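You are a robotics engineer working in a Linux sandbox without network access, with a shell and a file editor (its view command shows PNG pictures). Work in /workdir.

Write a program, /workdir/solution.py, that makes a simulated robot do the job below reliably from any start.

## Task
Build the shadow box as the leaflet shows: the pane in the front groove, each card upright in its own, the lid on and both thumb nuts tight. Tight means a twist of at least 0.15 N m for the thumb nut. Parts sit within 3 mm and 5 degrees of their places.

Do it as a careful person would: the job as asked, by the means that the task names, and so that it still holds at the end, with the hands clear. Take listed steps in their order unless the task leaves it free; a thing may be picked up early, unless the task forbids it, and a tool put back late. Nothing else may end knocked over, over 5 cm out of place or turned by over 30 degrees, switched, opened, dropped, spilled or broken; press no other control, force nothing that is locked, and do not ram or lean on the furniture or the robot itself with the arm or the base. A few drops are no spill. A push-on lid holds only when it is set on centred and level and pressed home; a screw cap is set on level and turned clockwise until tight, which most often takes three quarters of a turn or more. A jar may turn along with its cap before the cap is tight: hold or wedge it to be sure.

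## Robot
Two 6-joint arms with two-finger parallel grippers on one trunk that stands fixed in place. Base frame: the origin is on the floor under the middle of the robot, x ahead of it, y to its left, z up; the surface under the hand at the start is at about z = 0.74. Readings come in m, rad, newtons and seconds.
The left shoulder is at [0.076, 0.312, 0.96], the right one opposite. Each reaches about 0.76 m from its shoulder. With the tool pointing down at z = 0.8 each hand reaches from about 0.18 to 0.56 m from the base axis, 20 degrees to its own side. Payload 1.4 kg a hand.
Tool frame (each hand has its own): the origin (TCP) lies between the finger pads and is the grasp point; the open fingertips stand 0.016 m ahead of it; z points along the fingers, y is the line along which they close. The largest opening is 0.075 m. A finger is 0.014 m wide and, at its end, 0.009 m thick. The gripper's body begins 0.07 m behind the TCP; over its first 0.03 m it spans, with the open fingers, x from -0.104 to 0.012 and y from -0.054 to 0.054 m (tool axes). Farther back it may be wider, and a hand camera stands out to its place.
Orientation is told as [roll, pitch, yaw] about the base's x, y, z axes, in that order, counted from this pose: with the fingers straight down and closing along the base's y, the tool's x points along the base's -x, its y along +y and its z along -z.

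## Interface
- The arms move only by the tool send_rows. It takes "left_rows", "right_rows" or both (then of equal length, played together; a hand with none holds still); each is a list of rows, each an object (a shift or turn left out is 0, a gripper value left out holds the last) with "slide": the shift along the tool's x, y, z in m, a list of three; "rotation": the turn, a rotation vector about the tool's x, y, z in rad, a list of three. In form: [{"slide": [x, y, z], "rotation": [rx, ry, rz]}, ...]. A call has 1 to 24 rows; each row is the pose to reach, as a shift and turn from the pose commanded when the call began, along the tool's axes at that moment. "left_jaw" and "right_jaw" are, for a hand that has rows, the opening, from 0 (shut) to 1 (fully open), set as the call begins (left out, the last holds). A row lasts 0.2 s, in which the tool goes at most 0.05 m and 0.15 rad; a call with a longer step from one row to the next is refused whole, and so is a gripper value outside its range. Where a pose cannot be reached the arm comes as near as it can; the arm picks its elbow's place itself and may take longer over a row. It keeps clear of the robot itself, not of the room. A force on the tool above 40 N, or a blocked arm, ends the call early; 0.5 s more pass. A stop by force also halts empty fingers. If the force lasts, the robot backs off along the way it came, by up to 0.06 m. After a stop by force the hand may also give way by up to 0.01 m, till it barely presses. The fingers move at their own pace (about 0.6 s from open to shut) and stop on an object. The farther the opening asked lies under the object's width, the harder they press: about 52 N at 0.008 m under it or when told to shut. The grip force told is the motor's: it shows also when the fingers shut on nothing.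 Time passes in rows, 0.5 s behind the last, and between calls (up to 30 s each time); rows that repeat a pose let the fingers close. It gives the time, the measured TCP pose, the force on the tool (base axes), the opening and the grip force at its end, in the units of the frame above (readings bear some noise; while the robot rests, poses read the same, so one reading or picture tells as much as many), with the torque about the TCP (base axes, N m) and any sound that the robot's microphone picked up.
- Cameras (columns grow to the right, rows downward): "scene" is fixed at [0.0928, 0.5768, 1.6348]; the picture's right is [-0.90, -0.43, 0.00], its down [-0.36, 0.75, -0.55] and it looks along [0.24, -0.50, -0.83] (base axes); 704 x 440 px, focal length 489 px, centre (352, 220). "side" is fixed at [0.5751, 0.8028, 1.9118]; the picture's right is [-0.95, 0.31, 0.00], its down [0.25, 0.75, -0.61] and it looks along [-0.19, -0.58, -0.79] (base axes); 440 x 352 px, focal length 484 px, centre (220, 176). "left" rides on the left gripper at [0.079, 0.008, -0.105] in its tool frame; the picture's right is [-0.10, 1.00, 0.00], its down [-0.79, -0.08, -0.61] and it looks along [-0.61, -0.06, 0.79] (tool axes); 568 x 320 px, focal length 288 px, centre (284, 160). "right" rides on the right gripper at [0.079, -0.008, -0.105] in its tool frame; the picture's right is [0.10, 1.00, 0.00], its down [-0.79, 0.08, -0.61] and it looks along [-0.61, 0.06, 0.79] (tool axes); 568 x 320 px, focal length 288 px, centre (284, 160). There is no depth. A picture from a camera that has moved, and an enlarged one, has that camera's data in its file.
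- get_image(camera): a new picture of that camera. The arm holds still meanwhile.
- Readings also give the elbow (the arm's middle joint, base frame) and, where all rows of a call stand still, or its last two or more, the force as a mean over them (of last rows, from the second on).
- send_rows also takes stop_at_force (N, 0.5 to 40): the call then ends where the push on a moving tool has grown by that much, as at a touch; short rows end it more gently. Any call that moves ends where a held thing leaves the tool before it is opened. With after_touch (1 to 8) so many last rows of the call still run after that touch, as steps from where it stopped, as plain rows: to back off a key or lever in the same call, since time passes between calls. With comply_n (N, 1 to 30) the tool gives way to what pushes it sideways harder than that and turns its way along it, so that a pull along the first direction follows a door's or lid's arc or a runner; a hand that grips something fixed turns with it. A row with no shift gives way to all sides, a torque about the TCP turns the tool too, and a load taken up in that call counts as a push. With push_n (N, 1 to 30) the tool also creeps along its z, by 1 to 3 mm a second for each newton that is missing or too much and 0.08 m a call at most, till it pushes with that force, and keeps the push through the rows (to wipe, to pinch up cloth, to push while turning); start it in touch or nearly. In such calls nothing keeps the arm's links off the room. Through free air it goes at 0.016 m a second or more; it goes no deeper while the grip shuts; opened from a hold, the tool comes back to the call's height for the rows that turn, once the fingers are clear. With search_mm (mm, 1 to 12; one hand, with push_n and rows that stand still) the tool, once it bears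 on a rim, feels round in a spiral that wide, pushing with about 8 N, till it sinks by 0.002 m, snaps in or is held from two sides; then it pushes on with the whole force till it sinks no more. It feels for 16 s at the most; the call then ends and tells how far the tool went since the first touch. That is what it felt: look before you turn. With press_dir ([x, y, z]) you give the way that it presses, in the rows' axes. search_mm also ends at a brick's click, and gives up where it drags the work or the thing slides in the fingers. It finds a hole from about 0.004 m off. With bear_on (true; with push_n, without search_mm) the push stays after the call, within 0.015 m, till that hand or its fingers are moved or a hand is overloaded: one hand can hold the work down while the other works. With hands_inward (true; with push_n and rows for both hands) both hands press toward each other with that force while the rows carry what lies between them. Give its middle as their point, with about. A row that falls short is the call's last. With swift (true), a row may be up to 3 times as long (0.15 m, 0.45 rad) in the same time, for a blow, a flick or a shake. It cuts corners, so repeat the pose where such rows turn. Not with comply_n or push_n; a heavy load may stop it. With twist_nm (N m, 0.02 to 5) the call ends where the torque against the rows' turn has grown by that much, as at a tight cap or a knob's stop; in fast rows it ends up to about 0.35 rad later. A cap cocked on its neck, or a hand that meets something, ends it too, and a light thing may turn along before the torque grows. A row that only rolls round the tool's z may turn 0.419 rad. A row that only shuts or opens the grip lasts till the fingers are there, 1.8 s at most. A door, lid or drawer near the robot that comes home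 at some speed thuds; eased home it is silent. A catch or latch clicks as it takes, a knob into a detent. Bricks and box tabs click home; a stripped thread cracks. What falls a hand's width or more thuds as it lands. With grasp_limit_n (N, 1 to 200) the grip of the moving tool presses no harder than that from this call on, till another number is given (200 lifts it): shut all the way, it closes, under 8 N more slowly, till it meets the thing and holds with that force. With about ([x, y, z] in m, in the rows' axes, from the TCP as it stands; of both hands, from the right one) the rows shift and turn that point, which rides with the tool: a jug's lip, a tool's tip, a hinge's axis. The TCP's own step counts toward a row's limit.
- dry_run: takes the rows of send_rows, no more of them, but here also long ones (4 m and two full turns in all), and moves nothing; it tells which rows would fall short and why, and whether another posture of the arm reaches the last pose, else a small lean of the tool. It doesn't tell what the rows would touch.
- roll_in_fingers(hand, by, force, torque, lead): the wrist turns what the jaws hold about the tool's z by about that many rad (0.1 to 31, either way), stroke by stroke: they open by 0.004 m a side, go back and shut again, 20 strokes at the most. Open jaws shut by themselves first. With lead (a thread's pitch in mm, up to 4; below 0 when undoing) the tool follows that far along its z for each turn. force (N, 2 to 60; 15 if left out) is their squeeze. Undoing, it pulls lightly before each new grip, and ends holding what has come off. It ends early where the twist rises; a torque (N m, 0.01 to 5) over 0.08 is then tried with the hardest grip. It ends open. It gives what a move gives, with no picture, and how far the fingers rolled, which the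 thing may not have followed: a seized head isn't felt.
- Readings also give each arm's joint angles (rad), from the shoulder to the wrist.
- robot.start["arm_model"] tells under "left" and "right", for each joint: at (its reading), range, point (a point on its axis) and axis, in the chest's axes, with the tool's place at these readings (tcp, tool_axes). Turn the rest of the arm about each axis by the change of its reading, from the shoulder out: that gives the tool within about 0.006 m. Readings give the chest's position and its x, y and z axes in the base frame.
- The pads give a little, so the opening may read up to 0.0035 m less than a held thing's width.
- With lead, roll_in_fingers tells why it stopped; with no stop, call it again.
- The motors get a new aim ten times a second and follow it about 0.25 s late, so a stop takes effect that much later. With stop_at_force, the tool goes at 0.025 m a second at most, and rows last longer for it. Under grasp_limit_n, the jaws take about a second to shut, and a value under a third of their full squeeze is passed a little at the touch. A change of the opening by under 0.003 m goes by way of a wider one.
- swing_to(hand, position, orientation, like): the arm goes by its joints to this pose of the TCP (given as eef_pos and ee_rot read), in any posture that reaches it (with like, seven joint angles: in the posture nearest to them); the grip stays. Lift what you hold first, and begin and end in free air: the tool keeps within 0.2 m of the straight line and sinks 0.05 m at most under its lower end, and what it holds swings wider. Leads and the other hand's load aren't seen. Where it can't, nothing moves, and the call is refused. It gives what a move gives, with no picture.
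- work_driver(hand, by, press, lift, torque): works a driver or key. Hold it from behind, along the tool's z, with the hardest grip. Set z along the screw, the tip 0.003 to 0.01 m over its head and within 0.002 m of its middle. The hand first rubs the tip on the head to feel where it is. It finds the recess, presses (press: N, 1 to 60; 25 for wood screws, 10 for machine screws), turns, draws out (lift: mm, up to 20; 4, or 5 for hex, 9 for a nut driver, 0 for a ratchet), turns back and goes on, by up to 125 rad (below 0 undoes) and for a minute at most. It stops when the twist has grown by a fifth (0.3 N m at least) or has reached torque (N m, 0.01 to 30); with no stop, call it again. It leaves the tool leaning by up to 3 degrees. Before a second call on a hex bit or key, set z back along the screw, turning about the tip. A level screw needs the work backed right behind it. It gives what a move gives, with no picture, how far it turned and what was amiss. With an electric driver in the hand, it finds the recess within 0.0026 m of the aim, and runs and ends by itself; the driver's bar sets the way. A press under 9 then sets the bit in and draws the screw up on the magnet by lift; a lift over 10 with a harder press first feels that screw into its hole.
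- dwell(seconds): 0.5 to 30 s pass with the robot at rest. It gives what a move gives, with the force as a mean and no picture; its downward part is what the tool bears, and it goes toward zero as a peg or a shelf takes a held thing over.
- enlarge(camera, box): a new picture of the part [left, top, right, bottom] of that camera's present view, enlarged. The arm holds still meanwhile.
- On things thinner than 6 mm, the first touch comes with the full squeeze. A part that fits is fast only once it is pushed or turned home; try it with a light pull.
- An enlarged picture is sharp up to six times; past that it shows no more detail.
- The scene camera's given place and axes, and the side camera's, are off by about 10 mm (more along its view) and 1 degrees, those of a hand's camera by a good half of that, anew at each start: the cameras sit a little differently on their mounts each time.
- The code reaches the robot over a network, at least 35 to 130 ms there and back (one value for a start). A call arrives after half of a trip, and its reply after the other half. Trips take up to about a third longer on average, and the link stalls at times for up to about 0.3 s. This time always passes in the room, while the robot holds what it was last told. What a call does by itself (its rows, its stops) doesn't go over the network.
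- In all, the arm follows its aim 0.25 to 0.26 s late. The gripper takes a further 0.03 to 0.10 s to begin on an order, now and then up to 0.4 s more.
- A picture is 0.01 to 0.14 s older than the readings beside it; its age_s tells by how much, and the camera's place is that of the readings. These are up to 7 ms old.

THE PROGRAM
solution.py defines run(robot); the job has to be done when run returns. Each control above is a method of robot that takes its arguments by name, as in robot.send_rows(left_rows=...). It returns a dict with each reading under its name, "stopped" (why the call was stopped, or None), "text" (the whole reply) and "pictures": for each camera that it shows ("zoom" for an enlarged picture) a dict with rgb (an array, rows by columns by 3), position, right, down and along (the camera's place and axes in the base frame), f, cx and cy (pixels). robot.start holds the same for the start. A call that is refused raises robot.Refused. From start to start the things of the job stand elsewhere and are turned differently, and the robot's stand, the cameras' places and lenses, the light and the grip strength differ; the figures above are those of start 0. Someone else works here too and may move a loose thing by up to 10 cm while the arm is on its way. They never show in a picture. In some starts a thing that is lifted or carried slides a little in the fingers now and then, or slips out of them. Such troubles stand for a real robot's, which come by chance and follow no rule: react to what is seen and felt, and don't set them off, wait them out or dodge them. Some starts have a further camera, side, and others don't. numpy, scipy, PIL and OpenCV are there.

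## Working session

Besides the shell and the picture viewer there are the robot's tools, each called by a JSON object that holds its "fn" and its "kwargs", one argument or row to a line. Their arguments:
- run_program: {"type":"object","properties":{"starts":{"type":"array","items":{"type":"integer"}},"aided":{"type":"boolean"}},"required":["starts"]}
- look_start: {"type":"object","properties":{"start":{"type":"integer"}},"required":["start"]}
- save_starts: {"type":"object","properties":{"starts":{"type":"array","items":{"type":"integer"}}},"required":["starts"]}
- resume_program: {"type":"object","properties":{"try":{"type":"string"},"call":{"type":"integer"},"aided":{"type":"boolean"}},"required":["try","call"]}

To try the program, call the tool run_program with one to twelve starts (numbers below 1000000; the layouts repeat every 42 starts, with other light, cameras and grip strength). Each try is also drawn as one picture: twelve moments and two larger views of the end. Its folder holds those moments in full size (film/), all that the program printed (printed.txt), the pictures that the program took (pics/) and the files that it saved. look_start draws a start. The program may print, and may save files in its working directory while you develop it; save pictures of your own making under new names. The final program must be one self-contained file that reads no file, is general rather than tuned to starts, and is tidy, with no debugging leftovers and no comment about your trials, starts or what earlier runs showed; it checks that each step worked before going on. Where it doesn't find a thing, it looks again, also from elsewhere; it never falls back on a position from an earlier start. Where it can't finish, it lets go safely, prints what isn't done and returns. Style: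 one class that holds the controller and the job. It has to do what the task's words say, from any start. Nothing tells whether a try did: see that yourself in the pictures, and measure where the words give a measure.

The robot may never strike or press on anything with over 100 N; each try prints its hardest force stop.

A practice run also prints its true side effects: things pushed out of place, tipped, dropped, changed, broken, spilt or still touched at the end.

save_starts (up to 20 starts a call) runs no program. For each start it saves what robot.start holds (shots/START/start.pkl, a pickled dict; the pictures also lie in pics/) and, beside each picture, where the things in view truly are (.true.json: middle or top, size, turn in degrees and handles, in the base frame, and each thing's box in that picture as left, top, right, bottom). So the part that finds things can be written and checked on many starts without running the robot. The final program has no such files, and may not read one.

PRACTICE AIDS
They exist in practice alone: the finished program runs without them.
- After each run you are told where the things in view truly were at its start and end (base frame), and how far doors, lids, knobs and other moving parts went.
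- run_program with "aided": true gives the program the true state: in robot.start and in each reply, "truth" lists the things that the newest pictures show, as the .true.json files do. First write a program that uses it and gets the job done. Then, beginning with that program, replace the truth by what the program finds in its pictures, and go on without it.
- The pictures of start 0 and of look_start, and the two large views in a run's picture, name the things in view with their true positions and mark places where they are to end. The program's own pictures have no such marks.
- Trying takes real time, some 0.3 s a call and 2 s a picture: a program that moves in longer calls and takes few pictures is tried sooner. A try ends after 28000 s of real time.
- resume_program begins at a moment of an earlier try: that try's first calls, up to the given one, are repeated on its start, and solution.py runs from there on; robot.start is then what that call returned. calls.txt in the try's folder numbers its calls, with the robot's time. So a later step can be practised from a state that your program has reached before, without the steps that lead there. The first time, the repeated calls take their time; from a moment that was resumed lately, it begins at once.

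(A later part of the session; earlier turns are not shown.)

{"fn": "run_program", "kwargs": {
  "starts": [126,130,132,138,140,169,171,173,175,176,177,184],
  "aided": true
}}

```text
start 126: the program ran to its end; ended at 1193 s after 658 calls; force stops 0; side effects: none; picture: runs/026_start126/film.png
truly, at the start (base frame, m): box frame middle [0.474, 0.015, 0.808], turned 128.0 degrees; front pane middle [0.363, -0.226, 0.796], turned -91.0 degrees; snow card middle [0.453, 0.22, 0.796], turned -87.0 degrees; fir card middle [0.411, -0.227, 0.796], turned -91.0 degrees; village card middle [0.405, 0.217, 0.796], turned -87.0 degrees; hill card middle [0.459, -0.228, 0.796], turned -91.0 degrees; mountain card middle [0.501, 0.223, 0.796], turned -87.0 degrees; sky card middle [0.507, -0.229, 0.796], turned -91.0 degrees; backing card middle [0.549, 0.225, 0.796], turned -87.0 degrees; frame lid middle [0.288, 0.184, 0.753], turned -95.0 degrees; thumb nut middle [0.337, -0.088, 0.747], turned 95.0 degrees; thumb nut middle [0.305, -0.281, 0.747], turned -4.0 degrees; card holder middle [0.477, 0.221, 0.754], turned -87.0 degrees; card holder middle [0.435, -0.228, 0.754], turned -91.0 degrees; shadow box leaflet middle [0.703, 0.027, 0.873], turned -85.0 degrees
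truly, at the end (base frame, m): box frame middle [0.452, 0.026, 0.808], turned 95.0 degrees; front pane middle [0.495, 0.03, 0.808], turned -85.0 degrees; snow card middle [0.483, 0.028, 0.808], turned -85.0 degrees; fir card middle [0.471, 0.027, 0.808], turned -85.0 degrees; village card middle [0.459, 0.026, 0.808], turned -85.0 degrees; hill card middle [0.447, 0.026, 0.808], turned -85.0 degrees; mountain card middle [0.435, 0.024, 0.808], turned -85.0 degrees; sky card middle [0.423, 0.024, 0.808], turned -85.0 degrees; backing card middle [0.411, 0.023, 0.808], turned -85.0 degrees; frame lid middle [0.453, 0.025, 0.872], turned -85.0 degrees; thumb nut middle [0.445, 0.105, 0.874], turned -157.0 degrees; thumb nut middle [0.46, -0.054, 0.875], turned -38.0 degrees; card holder middle [0.476, 0.221, 0.754], turned -87.0 degrees; ribbon reel middle [0.335, 0.555, 0.749], turned -80.0 degrees; card holder middle [0.432, -0.228, 0.754], turned -92.0 degrees
Stopped: row 12 steps farther than a row can; nothing moved. Not done: second nut.

start 130: the program ran to its end; ended at 1239 s after 699 calls; force stops 0; side effects: none; picture: runs/026_start130/film.png
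truly, at the start (base frame, m): box frame middle [0.442, -0.026, 0.808], turned 91.0 degrees; front pane middle [0.47, -0.285, 0.796], turned -78.0 degrees; snow card middle [0.548, 0.203, 0.796], turned -97.0 degrees; fir card middle [0.517, -0.275, 0.796], turned -78.0 degrees; village card middle [0.5, 0.209, 0.796], turned -97.0 degrees; hill card middle [0.564, -0.265, 0.796], turned -78.0 degrees; mountain card middle [0.595, 0.197, 0.796], turned -97.0 degrees; sky card middle [0.611, -0.256, 0.796], turned -78.0 degrees; backing card middle [0.643, 0.191, 0.796], turned -97.0 degrees; frame lid middle [0.359, 0.229, 0.753], turned -97.0 degrees; thumb nut middle [0.283, -0.085, 0.747], turned 65.0 degrees; thumb nut middle [0.291, -0.163, 0.747], turned 71.0 degrees; ribbon reel middle [0.385, 0.555, 0.749], turned -80.0 degrees; red mailer right inner wall middle [0.393, 0.685, 0.741], turned to -0.0 degrees (shut 90.0, open 0.0); red mailer right wall top middle [0.393, 0.715, 0.741], turned to -0.0 degrees (shut 90.0, open 0.0); red mailer right front ear middle [0.315, 0.754, 0.741], turned to -0.0 degrees (shut 90.0, open 0.0)
truly, at the end (base frame, m): box frame middle [0.441, -0.026, 0.808], turned 90.0 degrees; front pane middle [0.483, -0.027, 0.808], turned 90.0 degrees; snow card middle [0.471, -0.026, 0.808], turned -90.0 degrees; fir card middle [0.459, -0.026, 0.808], turned 90.0 degrees; village card middle [0.447, -0.026, 0.808], turned -90.0 degrees; hill card middle [0.435, -0.026, 0.808], turned 90.0 degrees; mountain card middle [0.423, -0.026, 0.808], turned -90.0 degrees; sky card middle [0.411, -0.027, 0.808], turned 90.0 degrees; backing card middle [0.399, -0.027, 0.808], turned -90.0 degrees; frame lid middle [0.441, -0.026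, 0.872], turned -90.0 degrees; thumb nut middle [0.44, 0.054, 0.874], turned -13.0 degrees; thumb nut middle [0.441, -0.106, 0.874], turned -11.0 degrees; card holder middle [0.509, -0.268, 0.754], turned -65.0 degrees
truly, parts that move: red mailer right inner wall turns from 90 (shut) to 0 (open) degrees: -0 at the start, -0 to -0 on the way, -0 at the end; red mailer right wall top turns from 90 (shut) to 0 (open) degrees: -0 at the start, -0 to -0 on the way, -0 at the end; red mailer right front ear turns from 90 (shut) to 0 (open) degrees: -0 at the start, -0 to -0 on the way, -0 at the end

start 132: the program ran to its end; ended at 1160 s after 581 calls; force stops 0; side effects: none; picture: runs/026_start132/film.png
truly, at the start (base frame, m): box frame middle [0.373, -0.029, 0.808], turned -172.0 degrees; front pane middle [0.402, -0.25, 0.796], turned -82.0 degrees; snow card middle [0.521, 0.164, 0.796], turned -55.0 degrees; fir card middle [0.449, -0.243, 0.796], turned -82.0 degrees; village card middle [0.482, 0.136, 0.796], turned -55.0 degrees; hill card middle [0.497, -0.237, 0.796], turned -82.0 degrees; mountain card middle [0.561, 0.191, 0.796], turned -55.0 degrees; sky card middle [0.544, -0.23, 0.796], turned -82.0 degrees; backing card middle [0.6, 0.219, 0.796], turned -55.0 degrees; frame lid middle [0.318, 0.153, 0.753], turned -93.0 degrees; thumb nut middle [0.284, -0.171, 0.747], turned 110.0 degrees; thumb nut middle [0.338, -0.199, 0.747], turned 77.0 degrees; ribbon reel middle [0.335, 0.505, 0.749], turned -80.0 degrees; red mailer right inner wall middle [0.343, 0.635, 0.741], turned to -0.0 degrees (shut 90.0, open 0.0); red mailer right wall top middle [0.343, 0.665, 0.741], turned to -0.0 degrees (shut 90.0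, open 0.0); red mailer right front ear middle [0.265, 0.704, 0.741], turned to -0.0 degrees (shut 90.0, open 0.0)
truly, at the end (base frame, m): box frame middle [0.369, -0.046, 0.808], turned 150.0 degrees; front pane middle [0.391, -0.01, 0.808], turned 151.0 degrees; snow card middle [0.384, -0.02, 0.808], turned -30.0 degrees; fir card middle [0.378, -0.031, 0.808], turned 151.0 degrees; village card middle [0.372, -0.04, 0.808], turned -30.0 degrees; hill card middle [0.367, -0.052, 0.808], turned 151.0 degrees; mountain card middle [0.36, -0.062, 0.808], turned -29.0 degrees; sky card middle [0.354, -0.071, 0.808], turned -29.0 degrees; backing card middle [0.348, -0.082, 0.808], turned -29.0 degrees; frame lid middle [0.37, -0.047, 0.872], turned -30.0 degrees; thumb nut middle [0.3, -0.007, 0.874], turned -89.0 degrees; thumb nut middle [0.439, -0.086, 0.874], turned 17.0 degrees; card holder middle [0.541, 0.177, 0.754], turned -55.0 degrees; ribbon reel middle [0.335, 0.505, 0.749], turned -80.0 degrees
truly, parts that move: red mailer right inner wall turns from 90 (shut) to 0 (open) degrees: -0 at the start, -0 to -0 on the way, -0 at the end; red mailer right wall top turns from 90 (shut) to 0 (open) degrees: -0 at the start, -0 to -0 on the way, -0 at the end; red mailer right front ear turns from 90 (shut) to 0 (open) degrees: -0 at the start, -0 to -0 on the way, -0 at the end

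start 138: the program ran to its end; ended at 1242 s after 658 calls; force stops 0; side effects: none; picture: runs/026_start138/film.png
truly, at the start (base frame, m): box frame middle [0.318, -0.064, 0.808], turned -8.0 degrees; front pane middle [0.317, -0.261, 0.796], turned -92.0 degrees; snow card middle [0.406, 0.118, 0.796], turned -115.0 degrees; fir card middle [0.365, -0.262, 0.796], turned -92.0 degrees; village card middle [0.362, 0.138, 0.796], turned -115.0 degrees; hill card middle [0.413, -0.264, 0.796], turned -92.0 degrees; mountain card middle [0.449, 0.098, 0.796], turned -115.0 degrees; sky card middle [0.461, -0.265, 0.796], turned -92.0 degrees; backing card middle [0.493, 0.078, 0.796], turned -115.0 degrees; frame lid middle [0.239, 0.22, 0.753], turned -91.0 degrees; thumb nut middle [0.255, -0.252, 0.747], turned 119.0 degrees; ribbon reel middle [0.285, 0.555, 0.749], turned -80.0 degrees; card holder middle [0.389, -0.263, 0.754], turned -92.0 degrees; red mailer right inner wall middle [0.293, 0.685, 0.741], turned to -0.0 degrees (shut 90.0, open 0.0); card holder middle [0.428, 0.108, 0.754], turned -115.0 degrees; red mailer right wall top middle [0.293, 0.715, 0.741], turned to -0.0 degrees (shut 90.0, open 0.0)
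truly, at the end (base frame, m): box frame middle [0.267, -0.035, 0.808], turned -91.0 degrees; front pane middle [0.225, -0.033, 0.808], turned -91.0 degrees; snow card middle [0.237, -0.034, 0.808], turned -91.0 degrees; fir card middle [0.249, -0.034, 0.808], turned -91.0 degrees; village card middle [0.261, -0.035, 0.808], turned -91.0 degrees; hill card middle [0.273, -0.035, 0.808], turned -92.0 degrees; mountain card middle [0.286, -0.036, 0.808], turned -91.0 degrees; sky card middle [0.297, -0.036, 0.808], turned -91.0 degrees; backing card middle [0.309, -0.035, 0.808], turned -91.0 degrees; frame lid middle [0.267, -0.035, 0.872], turned -91.0 degrees; thumb nut middle [0.265, -0.115, 0.874], turned 28.0 degrees; thumb nut middle [0.269, 0.045, 0.874], turned 172.0 degrees; card holder middle [0.428, 0.108, 0.754], turned -115.0 degrees; card holder middle [0.389, -0.263, 0.754], turned -92.0 degrees; ribbon reel middle [0.285, 0.555, 0.749], turned -80.0 degrees
truly, parts that move: red mailer right inner wall turns from 90 (shut) to 0 (open) degrees: -0 at the start, -0 to -0 on the way, -0 at the end; red mailer right wall top turns from 90 (shut) to 0 (open) degrees: -0 at the start, -0 to -0 on the way, -0 at the end

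start 140: the program did not end by itself; ended at 94 s after 45 calls; force stops 0; side effects: none; picture: runs/026_start140/film.png
truly, at the start (base frame, m): box frame middle [0.307, -0.121, 0.808], turned -174.0 degrees; front pane middle [0.326, -0.322, 0.796], turned -75.0 degrees; snow card middle [0.401, 0.145, 0.796], turned -64.0 degrees; fir card middle [0.372, -0.309, 0.796], turned -75.0 degrees; village card middle [0.358, 0.125, 0.796], turned -64.0 degrees; hill card middle [0.418, -0.297, 0.796], turned -75.0 degrees; mountain card middle [0.444, 0.166, 0.796], turned -64.0 degrees; sky card middle [0.465, -0.285, 0.796], turned -75.0 degrees; backing card middle [0.488, 0.187, 0.796], turned -64.0 degrees; frame lid middle [0.239, 0.156, 0.753], turned -88.0 degrees; thumb nut middle [0.188, -0.315, 0.747], turned -5.0 degrees; thumb nut middle [0.24, -0.353, 0.747], turned 78.0 degrees; ribbon reel middle [0.285, 0.455, 0.749], turned -80.0 degrees; red mailer right inner wall middle [0.293, 0.585, 0.741], turned to -0.0 degrees (shut 90.0, open 0.0); red mailer right wall top middle [0.293, 0.615, 0.741], turned to -0.0 degrees (shut 90.0, open 0.0); card holder middle [0.395, -0.303, 0.754], turned -75.0 degrees
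truly, at the end (base frame, m): box frame middle [0.307, -0.121, 0.808], turned -174.0 degrees; front pane middle [0.326, -0.322, 0.796], turned -75.0 degrees; snow card middle [0.401, 0.145, 0.796], turned -64.0 degrees; fir card middle [0.372, -0.309, 0.796], turned -75.0 degrees; village card middle [0.358, 0.125, 0.796], turned -64.0 degrees; hill card middle [0.418, -0.297, 0.796], turned -75.0 degrees; mountain card middle [0.444, 0.166, 0.796], turned -64.0 degrees; sky card middle [0.465, -0.285, 0.796], turned -75.0 degrees; backing card middle [0.488, 0.187, 0.796], turned -64.0 degrees; frame lid middle [0.239, 0.156, 0.753], turned -88.0 degrees; thumb nut middle [0.188, -0.315, 0.747], turned -5.0 degrees; thumb nut middle [0.24, -0.353, 0.747], turned 78.0 degrees; card holder middle [0.395, -0.303, 0.754], turned -75.0 degrees; card holder middle [0.423, 0.156, 0.754], turned -64.0 degrees; shadow box leaflet middle [0.696, -0.176, 0.873], turned -95.0 degrees
truly, parts that move: red mailer right inner wall turns from 90 (shut) to 0 (open) degrees: -0 at the start, -0 to -0 on the way, -0 at the end; red mailer right wall top turns from 90 (shut) to 0 (open) degrees: -0 at the start, -0 to -0 on the way, -0 at the end

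start 169: the program ran to its end; ended at 1131 s after 608 calls; force stops 0; side effects: none; picture: runs/026_start169/film.png
truly, at the start (base frame, m): box frame middle [0.434, -0.051, 0.808], turned 159.0 degrees; front pane middle [0.318, -0.272, 0.796], turned -94.0 degrees; snow card middle [0.44, 0.175, 0.796], turned -87.0 degrees; fir card middle [0.366, -0.276, 0.796], turned -94.0 degrees; village card middle [0.392, 0.173, 0.796], turned -87.0 degrees; hill card middle [0.414, -0.279, 0.796], turned -94.0 degrees; mountain card middle [0.488, 0.178, 0.796], turned -87.0 degrees; sky card middle [0.462, -0.282, 0.796], turned -94.0 degrees; backing card middle [0.536, 0.18, 0.796], turned -87.0 degrees; frame lid middle [0.236, 0.252, 0.753], turned -97.0 degrees; thumb nut middle [0.248, -0.152, 0.747], turned -2.0 degrees; thumb nut middle [0.252, -0.235, 0.747], turned 62.0 degrees; card holder middle [0.464, 0.177, 0.754], turned -87.0 degrees; card holder middle [0.39, -0.277, 0.754], turned -94.0 degrees; shadow box leaflet middle [0.699, -0.012, 0.873], turned -95.0 degrees
truly, at the end (base frame, m): box frame middle [0.303, -0.017, 0.808], turned -60.0 degrees; front pane middle [0.266, -0.038, 0.808], turned -60.0 degrees; snow card middle [0.276, -0.032, 0.808], turned -60.0 degrees; fir card middle [0.287, -0.025, 0.808], turned -60.0 degrees; village card middle [0.298, -0.02, 0.808], turned -60.0 degrees; hill card middle [0.308, -0.014, 0.808], turned -60.0 degrees; mountain card middle [0.319, -0.008, 0.808], turned -60.0 degrees; sky card middle [0.329, -0.003, 0.808], turned -60.0 degrees; backing card middle [0.339, 0.004, 0.808], turned -60.0 degrees; frame lid middle [0.303, -0.018, 0.872], turned 121.0 degrees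; thumb nut middle [0.343, -0.086, 0.874], turned 5.0 degrees; thumb nut middle [0.262, 0.052, 0.874], turned -24.0 degrees; card holder middle [0.464, 0.177, 0.754], turned -87.0 degrees; ribbon reel middle [0.285, 0.555, 0.749], turned -80.0 degrees; card holder middle [0.39, -0.277, 0.754], turned -94.0 degrees
truly, parts that move: red mailer right inner wall turns from 90 (shut) to 0 (open) degrees: -0 at the start, -0 to -0 on the way, -0 at the end

start 171: the program ran to its end; ended at 511 s after 318 calls; force stops 0; side effects: none; picture: runs/026_start171/film.png
truly, at the start (base frame, m): box frame middle [0.556, -0.142, 0.808], turned -8.0 degrees; front pane middle [0.412, -0.344, 0.796], turned -106.0 degrees; snow card middle [0.488, 0.086, 0.796], turned -86.0 degrees; fir card middle [0.458, -0.357, 0.796], turned -106.0 degrees; village card middle [0.44, 0.083, 0.796], turned -86.0 degrees; hill card middle [0.504, -0.371, 0.796], turned -106.0 degrees; mountain card middle [0.536, 0.09, 0.796], turned -86.0 degrees; sky card middle [0.55, -0.384, 0.796], turned -106.0 degrees; backing card middle [0.584, 0.093, 0.796], turned -86.0 degrees; frame lid middle [0.339, 0.089, 0.753], turned -91.0 degrees; thumb nut middle [0.372, -0.177, 0.747], turned 91.0 degrees; thumb nut middle [0.349, -0.293, 0.747], turned 100.0 degrees; ribbon reel middle [0.385, 0.455, 0.749], turned -80.0 degrees; red mailer right inner wall middle [0.393, 0.585, 0.741], turned to -0.0 degrees (shut 90.0, open 0.0); card holder middle [0.481, -0.364, 0.754], turned -106.0 degrees; red mailer right wall top middle [0.393, 0.615, 0.741], turned to -0.0 degrees (shut 90.0, open 0.0)
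truly, at the end (base frame, m): box frame middle [0.354, -0.086, 0.808], turned -1.0 degrees; front pane middle [0.311, -0.334, 0.757], turned -91.0 degrees; snow card middle [0.354, -0.116, 0.808], turned 0.0 degrees; fir card middle [0.353, -0.104, 0.808], turned -1.0 degrees; village card middle [0.354, -0.092, 0.808], turned 179.0 degrees; hill card middle [0.354, -0.08, 0.808], turned -1.0 degrees; mountain card middle [0.355, -0.068, 0.808], turned -1.0 degrees; sky card middle [0.355, -0.056, 0.808], turned 179.0 degrees; backing card middle [0.354, -0.044, 0.808], turned -1.0 degrees; frame lid middle [0.339, 0.089, 0.753], turned -91.0 degrees; thumb nut middle [0.372, -0.177, 0.747], turned 91.0 degrees; thumb nut middle [0.334, -0.289, 0.752], turned 79.0 degrees; card holder middle [0.481, -0.364, 0.754], turned -106.0 degrees
truly, parts that move: red mailer right inner wall turns from 90 (shut) to 0 (open) degrees: -0 at the start, -0 to -0 on the way, -0 at the end; red mailer right wall top turns from 90 (shut) to 0 (open) degrees: -0 at the start, -0 to -0 on the way, -0 at the end
Stopped: the pane has fallen. Not done: pane, lid, first nut, second nut.

start 173: the program ran to its end; ended at 1259 s after 720 calls; force stops 0; side effects: none; picture: runs/026_start173/film.png
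truly, at the start (base frame, m): box frame middle [0.413, -0.094, 0.808], turned -140.0 degrees; front pane middle [0.484, -0.356, 0.796], turned -67.0 degrees; snow card middle [0.546, 0.093, 0.796], turned -96.0 degrees; fir card middle [0.528, -0.338, 0.796], turned -67.0 degrees; village card middle [0.498, 0.097, 0.796], turned -96.0 degrees; hill card middle [0.573, -0.319, 0.796], turned -67.0 degrees; mountain card middle [0.593, 0.088, 0.796], turned -96.0 degrees; sky card middle [0.617, -0.3, 0.796], turned -67.0 degrees; backing card middle [0.641, 0.083, 0.796], turned -96.0 degrees; frame lid middle [0.382, 0.156, 0.753], turned 93.0 degrees; thumb nut middle [0.347, -0.298, 0.747], turned 48.0 degrees; thumb nut middle [0.307, -0.389, 0.747], turned 126.0 degrees; ribbon reel middle [0.385, 0.455, 0.749], turned -80.0 degrees; red mailer right inner wall middle [0.393, 0.585, 0.741], turned to -0.0 degrees (shut 90.0, open 0.0); red mailer right wall top middle [0.393, 0.615, 0.741], turned to -0.0 degrees (shut 90.0, open 0.0); red mailer right front ear middle [0.315, 0.655, 0.741], turned to -0.0 degrees (shut 90.0, open 0.0)
truly, at the end (base frame, m): box frame middle [0.384, -0.119, 0.808], turned -122.0 degrees; front pane middle [0.348, -0.097, 0.808], turned 58.0 degrees; snow card middle [0.359, -0.102, 0.808], turned -122.0 degrees; fir card middle [0.368, -0.11, 0.808], turned 58.0 degrees; village card middle [0.378, -0.116, 0.808], turned -122.0 degrees; hill card middle [0.388, -0.122, 0.808], turned 58.0 degrees; mountain card middle [0.399, -0.128, 0.808], turned -122.0 degrees; sky card middle [0.41, -0.134, 0.808], turned 58.0 degrees; backing card middle [0.42, -0.141, 0.808], turned -122.0 degrees; frame lid middle [0.383, -0.119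, 0.872], turned 58.0 degrees; thumb nut middle [0.341, -0.186, 0.874], turned 114.0 degrees; thumb nut middle [0.427, -0.051, 0.874], turned 40.0 degrees; ribbon reel middle [0.385, 0.455, 0.749], turned -80.0 degrees; card holder middle [0.549, 0.072, 0.754], turned -118.0 degrees
truly, parts that move: red mailer right inner wall turns from 90 (shut) to 0 (open) degrees: -0 at the start, -0 to -0 on the way, -0 at the end; red mailer right wall top turns from 90 (shut) to 0 (open) degrees: -0 at the start, -0 to -0 on the way, -0 at the end; red mailer right front ear turns from 90 (shut) to 0 (open) degrees: -0 at the start, -0 to -0 on the way, -0 at the end

start 175: the program ran to its end; ended at 1149 s after 614 calls; force stops 0; side effects: none; picture: runs/026_start175/film.png
truly, at the start (base frame, m): box frame middle [0.414, -0.076, 0.808], turned 107.0 degrees; front pane middle [0.434, -0.308, 0.796], turned -96.0 degrees; snow card middle [0.496, 0.207, 0.796], turned -64.0 degrees; fir card middle [0.482, -0.313, 0.796], turned -96.0 degrees; village card middle [0.452, 0.187, 0.796], turned -64.0 degrees; hill card middle [0.529, -0.318, 0.796], turned -96.0 degrees; mountain card middle [0.539, 0.228, 0.796], turned -64.0 degrees; sky card middle [0.577, -0.323, 0.796], turned -96.0 degrees; backing card middle [0.582, 0.249, 0.796], turned -64.0 degrees; frame lid middle [0.337, 0.138, 0.753], turned -90.0 degrees; thumb nut middle [0.3, -0.231, 0.747], turned 54.0 degrees; thumb nut middle [0.367, -0.268, 0.747], turned 70.0 degrees; ribbon reel middle [0.385, 0.505, 0.749], turned -80.0 degrees; red mailer right inner wall middle [0.393, 0.635, 0.741], turned to -0.0 degrees (shut 90.0, open 0.0); card holder middle [0.505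, -0.315, 0.754], turned -96.0 degrees; red mailer right wall top middle [0.393, 0.665, 0.741], turned to -0.0 degrees (shut 90.0, open 0.0)
truly, at the end (base frame, m): box frame middle [0.369, -0.073, 0.808], turned 104.0 degrees; front pane middle [0.41, -0.063, 0.808], turned -76.0 degrees; snow card middle [0.399, -0.065, 0.808], turned -76.0 degrees; fir card middle [0.387, -0.068, 0.808], turned 104.0 degrees; village card middle [0.376, -0.072, 0.808], turned -76.0 degrees; hill card middle [0.363, -0.075, 0.808], turned 104.0 degrees; mountain card middle [0.352, -0.078, 0.808], turned -76.0 degrees; sky card middle [0.34, -0.081, 0.808], turned -76.0 degrees; backing card middle [0.329, -0.083, 0.808], turned -76.0 degrees; frame lid middle [0.37, -0.072, 0.872], turned -76.0 degrees; thumb nut middle [0.389, -0.151, 0.874], turned 3.0 degrees; thumb nut middle [0.35, 0.004, 0.874], turned 47.0 degrees; card holder middle [0.517, 0.218, 0.754], turned -65.0 degrees; ribbon reel middle [0.385, 0.505, 0.749], turned -80.0 degrees
truly, parts that move: red mailer right inner wall turns from 90 (shut) to 0 (open) degrees: -0 at the start, -0 to -0 on the way, -0 at the end; red mailer right wall top turns from 90 (shut) to 0 (open) degrees: -0 at the start, -0 to -0 on the way, -0 at the end

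start 176: the program ran to its end; ended at 1148 s after 618 calls; force stops 0; side effects: none; picture: runs/026_start176/film.png
truly, at the start (base frame, m): box frame middle [0.464, -0.135, 0.808], turned 59.0 degrees; front pane middle [0.393, -0.437, 0.796], turned -79.0 degrees; snow card middle [0.442, 0.081, 0.796], turned -77.0 degrees; fir card middle [0.441, -0.428, 0.796], turned -79.0 degrees; village card middle [0.395, 0.07, 0.796], turned -77.0 degrees; hill card middle [0.488, -0.419, 0.796], turned -79.0 degrees; mountain card middle [0.489, 0.092, 0.796], turned -77.0 degrees; sky card middle [0.535, -0.411, 0.796], turned -79.0 degrees; backing card middle [0.535, 0.103, 0.796], turned -77.0 degrees; frame lid middle [0.275, 0.093, 0.753], turned -86.0 degrees; thumb nut middle [0.238, -0.314, 0.747], turned 65.0 degrees; thumb nut middle [0.409, -0.297, 0.747], turned -137.0 degrees; ribbon reel middle [0.335, 0.405, 0.749], turned -80.0 degrees; red mailer right inner wall middle [0.343, 0.535, 0.741], turned to -0.0 degrees (shut 90.0, open 0.0); red mailer right wall top middle [0.343, 0.565, 0.741], turned to -0.0 degrees (shut 90.0, open 0.0); red mailer right outer wall middle [0.343, 0.596, 0.741], turned to -0.0 degrees (shut 90.0, open 0.0)
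truly, at the end (base frame, m): box frame middle [0.398, -0.118, 0.808], turned 90.0 degrees; front pane middle [0.44, -0.118, 0.808], turned 90.0 degrees; snow card middle [0.428, -0.118, 0.808], turned -90.0 degrees; fir card middle [0.416, -0.117, 0.808], turned 90.0 degrees; village card middle [0.405, -0.117, 0.808], turned -90.0 degrees; hill card middle [0.392, -0.118, 0.808], turned 90.0 degrees; mountain card middle [0.38, -0.118, 0.808], turned -90.0 degrees; sky card middle [0.368, -0.118, 0.808], turned 90.0 degrees; backing card middle [0.357, -0.118, 0.808], turned -90.0 degrees; frame lid middle [0.399, -0.118, 0.872], turned -90.0 degrees; thumb nut middle [0.398, -0.038, 0.874], turned 51.0 degrees; thumb nut middle [0.398, -0.198, 0.874], turned 146.0 degrees; ribbon reel middle [0.335, 0.405, 0.749], turned -80.0 degrees; card holder middle [0.467, 0.087, 0.754], turned -77.0 degrees; red mailer right inner wall middle [0.343, 0.535, 0.741], turned to -0.0 degrees (shut 90.0, open 0.0)
truly, parts that move: red mailer right inner wall turns from 90 (shut) to 0 (open) degrees: -0 at the start, -0 to -0 on the way, -0 at the end; red mailer right wall top turns from 90 (shut) to 0 (open) degrees: -0 at the start, -0 to -0 on the way, -0 at the end; red mailer right outer wall turns from 90 (shut) to 0 (open) degrees: -0 at the start, -0 to -0 on the way, -0 at the end

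start 177: the program ran to its end; ended at 877 s after 552 calls; force stops 0; side effects: none; picture: runs/026_start177/film.png
truly, at the start (base frame, m): box frame middle [0.363, -0.102, 0.808], turned 6.0 degrees; front pane middle [0.436, -0.293, 0.796], turned -113.0 degrees; snow card middle [0.502, 0.087, 0.796], turned -62.0 degrees; fir card middle [0.48, -0.312, 0.796], turned -113.0 degrees; village card middle [0.459, 0.064, 0.796], turned -62.0 degrees; hill card middle [0.525, -0.33, 0.796], turned -113.0 degrees; mountain card middle [0.544, 0.109, 0.796], turned -62.0 degrees; sky card middle [0.569, -0.349, 0.796], turned -113.0 degrees; backing card middle [0.586, 0.132, 0.796], turned -62.0 degrees; frame lid middle [0.339, 0.139, 0.753], turned 91.0 degrees; thumb nut middle [0.344, -0.25, 0.747], turned 107.0 degrees; thumb nut middle [0.289, -0.243, 0.747], turned -73.0 degrees; ribbon reel middle [0.385, 0.505, 0.749], turned -80.0 degrees; red mailer right inner wall middle [0.393, 0.635, 0.741], turned to -0.0 degrees (shut 90.0, open 0.0); red mailer right wall top middle [0.393, 0.665, 0.741], turned to -0.0 degrees (shut 90.0, open 0.0); card holder middle [0.502, -0.321, 0.754], turned -113.0 degrees
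truly, at the end (base frame, m): box frame middle [0.358, -0.065, 0.808], turned -75.0 degrees; front pane middle [0.318, -0.076, 0.808], turned -75.0 degrees; snow card middle [0.329, -0.073, 0.808], turned -75.0 degrees; fir card middle [0.34, -0.069, 0.808], turned -75.0 degrees; village card middle [0.352, -0.066, 0.808], turned -75.0 degrees; hill card middle [0.364, -0.064, 0.808], turned -75.0 degrees; mountain card middle [0.375, -0.06, 0.808], turned -75.0 degrees; sky card middle [0.386, -0.056, 0.808], turned -74.0 degrees; backing card middle [0.399, -0.053, 0.808], turned -75.0 degrees; frame lid middle [0.359, -0.064, 0.872], turned 105.0 degrees; thumb nut middle [0.35, -0.111, 0.875], turned 173.0 degrees; thumb nut middle [0.289, -0.243, 0.747], turned -73.0 degrees; card holder middle [0.503, -0.322, 0.754], turned -114.0 degrees; card holder middle [0.522, 0.098, 0.754], turned -62.0 degrees; ribbon reel middle [0.385, 0.505, 0.749], turned -80.0 degrees
truly, parts that move: red mailer right inner wall turns from 90 (shut) to 0 (open) degrees: -0 at the start, -0 to -0 on the way, -0 at the end; red mailer right wall top turns from 90 (shut) to 0 (open) degrees: -0 at the start, -0 to -0 on the way, -0 at the end
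Stopped: the first nut was not found again. Not done: first nut, second nut.

start 184: the program ran to its end; ended at 1127 s after 601 calls; force stops 0; side effects: none; picture: runs/026_start184/film.png
truly, at the start (base frame, m): box frame middle [0.294, -0.062, 0.808], turned 164.0 degrees; front pane middle [0.342, -0.267, 0.796], turned -119.0 degrees; snow card middle [0.449, 0.21, 0.796], turned -126.0 degrees; fir card middle [0.384, -0.29, 0.796], turned -119.0 degrees; village card middle [0.41, 0.238, 0.796], turned -126.0 degrees; hill card middle [0.426, -0.314, 0.796], turned -119.0 degrees; mountain card middle [0.488, 0.182, 0.796], turned -126.0 degrees; sky card middle [0.468, -0.337, 0.796], turned -119.0 degrees; backing card middle [0.527, 0.154, 0.796], turned -126.0 degrees; frame lid middle [0.278, 0.138, 0.753], turned -98.0 degrees; thumb nut middle [0.231, -0.211, 0.747], turned 86.0 degrees; thumb nut middle [0.21, -0.331, 0.747], turned 153.0 degrees; ribbon reel middle [0.285, 0.505, 0.749], turned -80.0 degrees; card holder middle [0.405, -0.302, 0.754], turned -119.0 degrees; red mailer right inner wall middle [0.293, 0.635, 0.741], turned to -0.0 degrees (shut 90.0, open 0.0); red mailer right wall top middle [0.293, 0.665, 0.741], turned to -0.0 degrees (shut 90.0, open 0.0)
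truly, at the end (base frame, m): box frame middle [0.292, -0.05, 0.808], turned 158.0 degrees; front pane middle [0.308, -0.012, 0.808], turned 158.0 degrees; snow card middle [0.303, -0.023, 0.808], turned 158.0 degrees; fir card middle [0.298, -0.034, 0.808], turned 158.0 degrees; village card middle [0.295, -0.045, 0.808], turned 158.0 degrees; hill card middle [0.29, -0.057, 0.808], turned 158.0 degrees; mountain card middle [0.286, -0.067, 0.808], turned 158.0 degrees; sky card middle [0.281, -0.078, 0.808], turned 158.0 degrees; backing card middle [0.277, -0.089, 0.808], turned 158.0 degrees; frame lid middle [0.293, -0.05, 0.872], turned -22.0 degrees; thumb nut middle [0.366, -0.08, 0.874], turned -140.0 degrees; thumb nut middle [0.218, -0.021, 0.874], turned -68.0 degrees; card holder middle [0.405, -0.302, 0.754], turned -119.0 degrees; card holder middle [0.469, 0.196, 0.754], turned -125.0 degrees
truly, parts that move: red mailer right inner wall turns from 90 (shut) to 0 (open) degrees: -0 at the start, -0 to -0 on the way, -0 at the end; red mailer right wall top turns from 90 (shut) to 0 (open) degrees: -0 at the start, -0 to -0 on the way, -0 at the end
```

```bash
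cd /workdir; mkdir -p keep; for s in 126 130 132 138 140 169 171 173 175 176 177 184; do mkdir -p keep/026_start$s; cp -r runs/026_start$s/pics keep/026_start$s/p 2>/dev/null; done; du -sh keep; ls runs/026_start140; cat runs/026_start140/printed.txt; tail -3 runs/026_start140/calls.txt | cut -c1-200; echo; tail -25 runs/026_start126/log.txt | cut -c1-200
```

```text
467M	keep
calls.txt
film
film.png
pics
printed.txt
solution.py
start.pkl
43 64.1 s send_rows
44 64.1 s get_image
45 94.2 s get_image

632  1142s   find box [632] share 0.42 n 322 [-0.8 -1.7 -0.0][-0.2 -0.0 0.8] 2.0s
633  1146s     slide r [2.1 -0.3 2.2] left [0.2 -2.1 -2.3][0.1 0.2 -1.9] F [-0.3 -0.4 -0.3] w 40.1
634  1147s     slide r [1.2 1.8 2.3] left [-0.4 -0.9 -0.9][-0.2 0.1 -1.9] F [-0.6 -0.4 0.6] w 40.1
635  1148s     slide r [0.1 1.0 0.9] left [-0.4 -0.9 -0.9][-0.2 0.1 -1.9] F [0.8 0.1 0.0] w 40.1
636  1149s     slide r [0.1 1.0 0.9] left [-0.1 -1.4 -0.0][-0.2 0.0 -1.9] F [3.3 1.8 0.1] w 40.1
637  1151s   regrip [-0.6 0.5 0.9][0.3 0.1 1.8] w 23.5 true [0.0 0.0 1.0] yaw -146.0 tilt 0 box [0.445, 0.027] 90.0
638  1155s   roll 2.46 False w 22.6 F [4.6 3.1 2.8] T [0.03 0.26 0.02]
641  1162s   find box [641] share 0.45 n 343 [-1.4 -1.6 0.0][0.2 0.1 1.0] 0.7s
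642  1164s     slide r [5.4 1.2 1.0] left [1.3 -2.2 1.4][-0.5 -0.6 -3.1] F [-2.8 -2.3 -0.2] w 39.7
643  1165s     slide r [2.1 1.4 -1.3] left [-1.5 -3.5 0.9][-0.1 -0.4 -3.5] F [-2.9 -1.8 -0.5] w 39.7
644  1165s     slide r [0.3 3.8 -0.9] left [-1.7 -3.1 1.5][-0.2 -0.4 -3.5] F [-2.7 -2.2 -0.1] w 39.7
645  1166s     slide r [-0.1 3.5 -1.5] left [-0.9 -2.7 0.6][-0.1 -0.4 -3.4] F [-2.2 -0.8 0.1] w 39.7
646  1168s   regrip [1.0 1.6 -0.1][0.5 0.1 3.4] w 23.1 true [-0.2 -0.6 1.0] yaw 80.0 tilt 0 box [0.446, 0.026] 91.0
647  1172s   roll 2.43 False w 22.6 F [3.7 2.1 5.2] T [-0.03 -0.08 0.05]
650  1179s   find box [650] share 0.28 n 204 [1.0 -4.2 -0.6][-0.6 -0.2 2.6] 0.7s
650  1179s   find box [650] share 0.47 n 319 [0.3 -6.4 0.2][-0.2 -0.1 4.1] 1.6s
651  1182s     slide r [15.4 2.6 3.9] left [1.4 -7.4 -1.3][-0.3 0.4 -8.5] F [-2.6 -2.2 0.1] w 39.9
652  1184s     slide r [4.8 5.8 1.3] left [0.7 -4.9 0.6][-0.2 0.5 -8.6] F [-2.5 -2.0 -0.4] w 39.9
653  1185s     slide r [2.9 4.0 -0.6] left [-0.3 -6.3 0.1][0.2 0.1 -8.6] F [2.6 0.9 0.6] w 39.9
654  1186s     slide r [2.7 5.7 -0.1] left [-0.1 -7.2 -1.0][0.3 0.3 -8.6] F [2.0 1.6 0.3] w 39.9
655  1187s   regrip [-0.2 2.7 1.0][0.8 -0.2 8.4] w 24.3 true [-0.7 -0.8 1.0] yaw -38.0 tilt 0 box [0.452, 0.026] 95.0
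656  1188s     travel l [0.332 0.224 1.025] left [-0.7 0.0 -0.5] room 0.54 free 100 w 74.7
657  1193s     travel r [0.308 -0.241 1.175] left [-3.4 -0.3 -0.8] room 0.14 free 91 w 74.6
657  1193s DONE ['backing', 'sky', 'mountain', 'hill', 'village', 'fir', 'snow', 'pane', 'lid', 'first nut']
657  1193s end real 1825s cpu 288s
```

```bash
cd /workdir; grep -n "before pane" -A30 runs/026_start171/log.txt | cut -c1-330; echo; grep -n "before first nut" -A75 runs/026_start177/log.txt | cut -c1-260
```

```text
378:303   481s ==  before pane real 1025s cpu 169s
379-303   481s GRASP pane right [-3 0 102] tilt -10
380-304   488s     travel l [0.345 0.235 1.381] left [0.4 2.7 0.7] room 0.33 free 100 w 75.1
381-305   493s     travel r [0.415 -0.336 0.903] left [2.5 -3.1 -0.5] room 0.31 free 41 w 33.9
382-306   493s   find pane holder [306] share 0.91 n 389 [0.1 0.8 -0.4][0.3 0.2 0.3] 0.1s
383-307   494s     slide r [2.5 -4.1 -32.2] left [-1.5 1.0 1.7][-0.3 -0.5 0.2] F [-0.2 0.2 0.0] w 33.9
384-308   496s     slide r [0.4 -2.0 -25.4] left [-0.3 1.1 0.2][-0.3 -0.4 -0.2] F [1.4 -0.5 0.1] w 33.9
385-309   497s   grasped True w 1.7
386-310   500s   ! send_rows | heard: thud
387-310   500s SLIPPED ['pane']
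388-310   500s ==  slipped real 1035s cpu 169s
389-311   500s [{'name': 'front pane', 'centre': [0.373, -0.33, 0.795], 'size': [0.14, 0.003, 0.1], 'yaw': -106.0, 'tilt': 57, 'foot_top_z': [0.767, 0.824]}]
390-313   502s     slide r [0.0 0.0 12.5] left [-0.1 -1.5 0.5][0.2 -0.0 -0.0] F [-2.6 0.2 -1.8] w 16.1
391-314   506s     travel r [0.399 -0.326 0.914] left [-0.1 0.5 0.1] room 0.41 free 49 w 75.0
392-316   507s   find pane holder [316] share 0.76 n 456 [-1.4 0.6 0.4][0.5 -0.1 0.0] 0.1s
393-316   507s   find pane [316] share 0.11 n 19 [-0.1 0.1 1.4][-0.3 0.0 -0.0] 0.1s
394-317   508s     travel l [0.345 0.235 1.381] left [0.8 1.1 1.0] room 0.33 free 100 w 75.1
395-318   510s     travel r [0.383 -0.296 1.129] left [0.1 0.9 1.8] room 0.54 free 100 w 75.0
396-318   510s DONE ['backing', 'sky', 'mountain', 'hill', 'village', 'fir', 'snow']
397-318   510s end real 1049s cpu 171s

479:370   606s ==  before first nut real 1270s cpu 225s
480-370   606s GRASP first nut right [-0 0 20] tilt -0
481-371   611s     travel r [0.343 -0.256 0.815] left [1.2 1.6 0.7] room 0.83 free 37 w 44.0
482-372   611s   find first nut [372] share 0.46 n 41 [-2.3 -1.0 0.8][0.1 -0.0 -1.1] 0.1s
483-373   613s     slide r [-1.0 0.5 -29.6] left [0.4 0.5 0.9][-0.6 -0.2 0.4] F [0.0 0.4 0.2] w 44.0
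484-374   614s     slide r [-0.4 0.4 -24.9] left [-0.0 1.1 -0.9][-0.4 0.1 0.1] F [0.6 0.3 0.9] w 44.0
485-375   616s   grasped True w 23.1
486-376   618s   ! send_rows | stopped in row 9 (right hand): the held thing left the tool; the commanded pose is now the measured one
487-376   618s SLIPPED ['first nut']
488-376   618s ==  slipped real 1276s cpu 225s
489-377   618s [{'name': 'thumb nut', 'centre': [0.346, -0.271, 0.752], 'size': [0.026, 0.026, 0.014], 'yaw': -178.0, 'tilt': 90, 'foot_top_z': [0.735, 0.769]}, {'name': 'thumb nut', 'centre': [0.289, -0.243, 0.747], 'size': [0.026, 0.026, 0.014], 'yaw': -73.0
490-379   621s     slide r [0.0 0.0 60.0] left [0.8 -0.1 -4.7][-0.0 -0.1 -0.0] F [-0.2 -0.4 -0.8] w 44.0
491-379   621s HUNT first nut
492-380   623s     travel l [0.200 0.200 1.000] left [-1.7 0.5 0.2] room 0.02 free 100 w 74.6
493-383   626s     travel r [0.200 -0.200 1.000] left [-1.0 0.0 -0.5] room 0.05 free 100 w 75.1
494-385   627s   find first nut [382, 385] share 0.28 n 25 [-2.0 -20.8 -0.2][0.0 0.0 -0.7] 0.4s
495-385   627s   find first nut [382] share 0.00 n 0 [-2.0 -20.8 -0.2][0.0 0.0 -0.7] 0.0s
496-385   627s   find first nut [385] share 0.31 n 28 [-1.9 -20.8 -0.4][0.0 0.0 -0.7] 0.1s
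497-385   627s   SEEK first nut False
498-386   629s     travel l [0.360 0.200 1.000] left [1.1 0.1 -0.0] room 0.11 free 100 w 74.6
499-389   632s     travel r [0.360 -0.200 1.000] left [-0.0 -1.2 -0.3] room 0.14 free 100 w 75.1
500-391   632s   find first nut 4 share 0.28 n 25 [-2.0 -20.8 -0.2][0.0 0.0 -0.7] 0.7s
501-391   632s   find first nut [382] share 0.00 n 0 [-2.0 -20.8 -0.2][0.0 0.0 -0.7] 0.0s
502-391   632s   find first nut [385] share 0.31 n 28 [-1.9 -20.8 -0.4][0.0 0.0 -0.7] 0.1s
503-391   632s   find first nut [388] share 0.00 n 0 [-2.0 -20.8 -0.2][0.0 0.0 -0.7] 0.0s
504-391   632s   find first nut [391] share 0.00 n 0 [-2.0 -20.8 -0.2][0.0 0.0 -0.7] 0.0s
505-391   632s   SEEK first nut False
506-392   636s     travel l [0.280 0.300 1.000] left [-1.2 -0.9 -0.4] room 0.11 free 100 w 74.6
507-395   640s     travel r [0.280 -0.300 1.000] left [-0.8 -0.2 0.0] room 0.14 free 100 w 75.1
508-397   641s   find first nut 6 share 0.21 n 39 [-1.0 -21.2 -2.0][0.0 -0.0 -0.9] 0.9s
509-397   641s   find first nut [382] share 0.00 n 0 [-1.0 -21.2 -2.0][0.0 -0.0 -0.9] 0.0s
510-397   641s   find first nut [385] share 0.29 n 26 [-0.9 -21.1 -2.2][0.0 -0.0 -0.9] 0.1s
511-397   641s   find first nut [388] share 0.00 n 0 [-1.0 -21.2 -2.0][0.0 -0.0 -0.9] 0.0s
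512-397   641s   find first nut [391] share 0.00 n 0 [-1.0 -21.2 -2.0][0.0 -0.0 -0.9] 0.0s
513-397   641s   find first nut [394] share 0.00 n 0 [-1.0 -21.2 -2.0][0.0 -0.0 -0.9] 0.0s
514-397   641s   find first nut [397] share 0.15 n 14 [-0.9 -21.9 -2.4][0.0 -0.0 -0.9] 0.1s
515-397   641s   SEEK first nut False
516-398   646s     travel l [0.300 0.120 1.000] left [1.7 -1.1 -0.2] room 0.11 free 100 w 74.6
517-401   652s     travel r [0.300 -0.120 1.000] left [0.8 0.9 -0.8] room 0.14 free 28 w 75.1
518-403   653s   find first nut 8 share 0.24 n 65 [2.6 -22.6 -1.1][0.0 0.0 2.0] 1.4s
519-403   653s   find first nut [382] share 0.00 n 0 [2.6 -22.6 -1.1][0.0 0.0 2.0] 0.0s
520-403   653s   find first nut [385] share 0.20 n 18 [0.4 -23.2 -2.3][0.0 -0.0 2.0] 0.1s
521-403   653s   find first nut [388] share 0.00 n 0 [2.6 -22.6 -1.1][0.0 0.0 2.0] 0.0s
522-403   653s   find first nut [391] share 0.00 n 0 [2.6 -22.6 -1.1][0.0 0.0 2.0] 0.0s
523-403   653s   find first nut [394] share 0.00 n 0 [2.6 -22.6 -1.1][0.0 0.0 2.0] 0.0s
524-403   653s   find first nut [397] share 0.14 n 12 [0.3 -24.0 -2.1][0.1 -0.0 2.0] 0.1s
525-403   653s   find first nut [400] share 0.00 n 0 [2.6 -22.6 -1.1][0.0 0.0 2.0] 0.0s
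526-403   653s   find first nut [403] share 0.43 n 40 [2.8 -22.6 -1.7][0.1 0.0 2.0] 0.1s
527-403   653s   SEEK first nut True
528:403   653s ==  before first nut real 1302s cpu 230s
529-403   653s GRASP first nut right [-0 0 20] tilt -0
530-404   658s     travel r [0.344 -0.281 0.813] left [-0.6 -0.6 -0.8] room 0.84 free 45 w 43.8
531-405   658s   find first nut [405] share 0.17 n 16 [-2.1 -2.1 1.0][-0.0 -0.0 0.6] 0.1s
532-405   658s   find first nut [405] share 0.17 n 16 [-2.1 -2.1 1.0][-0.0 -0.0 0.6] 0.2s
533-405   658s   find first nut [405] share 0.17 n 15 [-2.0 -2.1 1.0][0.0 -0.0 0.8] 0.4s
534-405   658s   find first nut [405] share 0.17 n 15 [-2.0 -2.1 0.8][0.1 -0.0 0.8] 0.1s
535-405   658s   SEEK first nut False
536-405   658s HUNT first nut
537-406   661s     travel l [0.200 0.200 1.000] left [-1.5 0.0 1.4] room 0.02 free 100 w 74.6
538-409   664s     travel r [0.200 -0.200 1.000] left [-1.7 2.0 1.6] room 0.05 free 100 w 74.7
539-411   665s   find first nut [408, 411] share 0.27 n 24 [-4.6 1.0 1.1][-0.0 -0.0 0.7] 0.4s
540-411   665s   find first nut [408] share 0.00 n 0 [-4.6 1.0 1.1][-0.0 -0.0 0.7] 0.0s
541-411   665s   find first nut [411] share 0.27 n 24 [-4.5 1.0 0.9][-0.0 0.0 0.7] 0.1s
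542-411   665s   SEEK first nut False
543-412   667s     travel l [0.360 0.200 1.000] left [0.5 2.4 -0.0] room 0.11 free 100 w 74.6
544-415   670s     travel r [0.360 -0.200 1.000] left [3.7 -1.5 -0.3] room 0.14 free 100 w 74.7
545-417   671s   find first nut 4 share 0.27 n 24 [-4.6 1.0 1.1][-0.0 -0.0 0.7] 0.6s
546-417   671s   find first nut [408] share 0.00 n 0 [-4.6 1.0 1.1][-0.0 -0.0 0.7] 0.0s
547-417   671s   find first nut [411] share 0.27 n 24 [-4.5 1.0 0.9][-0.0 0.0 0.7] 0.1s
548-417   671s   find first nut [414] share 0.00 n 0 [-4.6 1.0 1.1][-0.0 -0.0 0.7] 0.0s
549-417   671s   find first nut [417] share 0.00 n 0 [-4.6 1.0 1.1][-0.0 -0.0 0.7] 0.0s
550-417   671s   SEEK first nut False
551-418   674s     travel l [0.280 0.300 1.000] left [-0.0 -0.3 0.0] room 0.11 free 100 w 74.6
552-421   678s     travel r [0.280 -0.300 1.000] left [-2.6 -0.3 -1.0] room 0.14 free 100 w 74.7
553-423   679s   find first nut 6 share 0.22 n 39 [-4.0 0.2 -0.0][-0.0 0.0 -0.7] 1.1s
554-423   679s   find first nut [408] share 0.00 n 0 [-4.0 0.2 -0.0][-0.0 0.0 -0.7] 0.0s
555-423   679s   find first nut [411] share 0.27 n 24 [-3.8 0.8 -0.2][-0.0 0.0 -0.7] 0.1s
556-423   679s   find first nut [414] share 0.00 n 0 [-4.0 0.2 -0.0][-0.0 0.0 -0.7] 0.0s
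557-423   679s   find first nut [417] share 0.00 n 0 [-4.0 0.2 -0.0][-0.0 0.0 -0.7] 0.0s
558-423   679s   find first nut [420] share 0.00 n 0 [-4.0 0.2 -0.0][-0.0 0.0 -0.7] 0.0s
559-423   679s   find first nut [423] share 0.21 n 19 [-4.0 -0.1 -0.1][-0.0 0.0 -0.7] 0.1s
560-423   679s   SEEK first nut False
561-424   685s     travel l [0.300 0.120 1.000] left [1.5 -2.4 -0.7] room 0.11 free 100 w 74.6
562-427   690s     travel r [0.300 -0.120 1.000] left [-0.2 0.8 -1.5] room 0.14 free 28 w 74.7
563-429   691s   find first nut 8 share 0.24 n 65 [-0.3 -1.6 -1.7][-0.0 -0.1 0.1] 1.1s
564-429   691s   find first nut [408] share 0.00 n 0 [-0.3 -1.6 -1.7][-0.0 -0.1 0.1] 0.0s
565-429   691s   find first nut [411] share 0.23 n 21 [-1.6 -1.0 -2.5][-0.1 -0.1 0.1] 0.1s
566-429   691s   find first nut [414] share 0.00 n 0 [-0.3 -1.6 -1.7][-0.0 -0.1 0.1] 0.0s
567-429   691s   find first nut [417] share 0.00 n 0 [-0.3 -1.6 -1.7][-0.0 -0.1 0.1] 0.0s
568-429   691s   find first nut [420] share 0.00 n 0 [-0.3 -1.6 -1.7][-0.0 -0.1 0.1] 0.0s
569-429   691s   find first nut [423] share 0.10 n 9 [-0.8 -2.4 -2.1][-0.0 -0.1 0.1] 0.1s
570-429   691s   find first nut [426] share 0.00 n 0 [-0.3 -1.6 -1.7][-0.0 -0.1 0.1] 0.0s
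571-429   691s   find first nut [429] share 0.45 n 41 [-0.0 -1.5 -2.0][0.0 -0.1 0.1] 0.1s
572-429   691s   SEEK first nut True
573-430   695s     travel r [0.344 -0.282 0.812] left [1.6 -1.6 -0.7] room 0.85 free 45 w 44.1
574-431   696s     slide r [1.6 -1.6 -31.7] left [-0.9 -0.5 0.9][-0.2 0.0 -0.1] F [-0.2 0.2 1.5] w 44.1
575-432   698s     slide r [0.9 -0.5 -24.9] left [-0.0 -0.8 0.0][-0.1 0.0 0.0] F [-0.7 -0.2 1.0] w 44.1
576-435   702s     slide r [0.0 0.0 55.0] left [-0.3 -0.6 -2.1][-0.0 -0.2 0.1] F [0.4 -0.9 -1.3] w 43.6
577-435   702s   grasped False w 43.6
578-435   702s GRASP first nut right [-0 -0 19] tilt -0
579-436   704s     travel r [0.344 -0.282 0.812] left [-0.6 -0.3 0.7] room 0.85 free 43 w 43.6
580-437   704s   find first nut [437] share 0.17 n 16 [-2.5 -1.4 3.0][-0.0 0.1 -1.0] 0.1s
581-437   704s   find first nut [437] share 0.17 n 16 [-2.7 -1.5 3.4][-0.0 0.0 -0.7] 0.2s
582-437   704s   find first nut [437] share 0.17 n 15 [-2.5 -1.4 3.0][-0.0 0.1 -0.6] 0.2s
583-437   704s   find first nut [437] share 0.18 n 16 [-2.7 -1.5 3.4][-0.0 0.0 -0.6] 0.1s
584-437   704s   SEEK first nut False
585-437   704s HUNT first nut
586-438   707s     travel l [0.200 0.200 1.000] left [-2.0 -1.3 -0.4] room 0.02 free 100 w 74.6
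587-441   710s     travel r [0.200 -0.200 1.000] left [-1.3 0.6 -0.2] room 0.05 free 100 w 74.4
588-443   711s   find first nut [440, 443] share 0.27 n 25 [-4.1 0.1 2.7][-0.0 0.1 -0.2] 0.3s
589-443   711s   find first nut [440] share 0.00 n 0 [-4.1 0.1 2.7][-0.0 0.1 -0.2] 0.0s
590-443   711s   find first nut [443] share 0.27 n 25 [-4.0 0.1 2.5][0.0 0.1 -0.2] 0.1s
591-443   711s   SEEK first nut False
592-444   713s     travel l [0.360 0.200 1.000] left [1.4 2.5 0.2] room 0.11 free 100 w 74.6
593-447   716s     travel r [0.360 -0.200 1.000] left [2.5 0.0 0.6] room 0.14 free 100 w 74.4
594-449   717s   find first nut 4 share 0.27 n 25 [-4.1 0.1 2.7][-0.0 0.1 -0.2] 0.7s
595-449   717s   find first nut [440] share 0.00 n 0 [-4.1 0.1 2.7][-0.0 0.1 -0.2] 0.0s
596-449   717s   find first nut [443] share 0.27 n 25 [-4.0 0.1 2.5][0.0 0.1 -0.2] 0.1s
597-449   717s   find first nut [446] share 0.00 n 0 [-4.1 0.1 2.7][-0.0 0.1 -0.2] 0.0s
598-449   717s   find first nut [449] share 0.00 n 0 [-4.1 0.1 2.7][-0.0 0.1 -0.2] 0.0s
599-449   717s   SEEK first nut False
600-450   720s     travel l [0.280 0.300 1.000] left [-1.1 1.0 -0.2] room 0.11 free 100 w 74.6
601-453   724s     travel r [0.280 -0.300 1.000] left [-1.1 0.9 -0.8] room 0.14 free 99 w 74.4
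602-455   725s   find first nut 6 share 0.22 n 39 [-3.0 -1.5 2.5][-0.0 0.1 0.2] 1.0s
603-455   725s   find first nut [440] share 0.00 n 0 [-3.0 -1.5 2.5][-0.0 0.1 0.2] 0.0s
```

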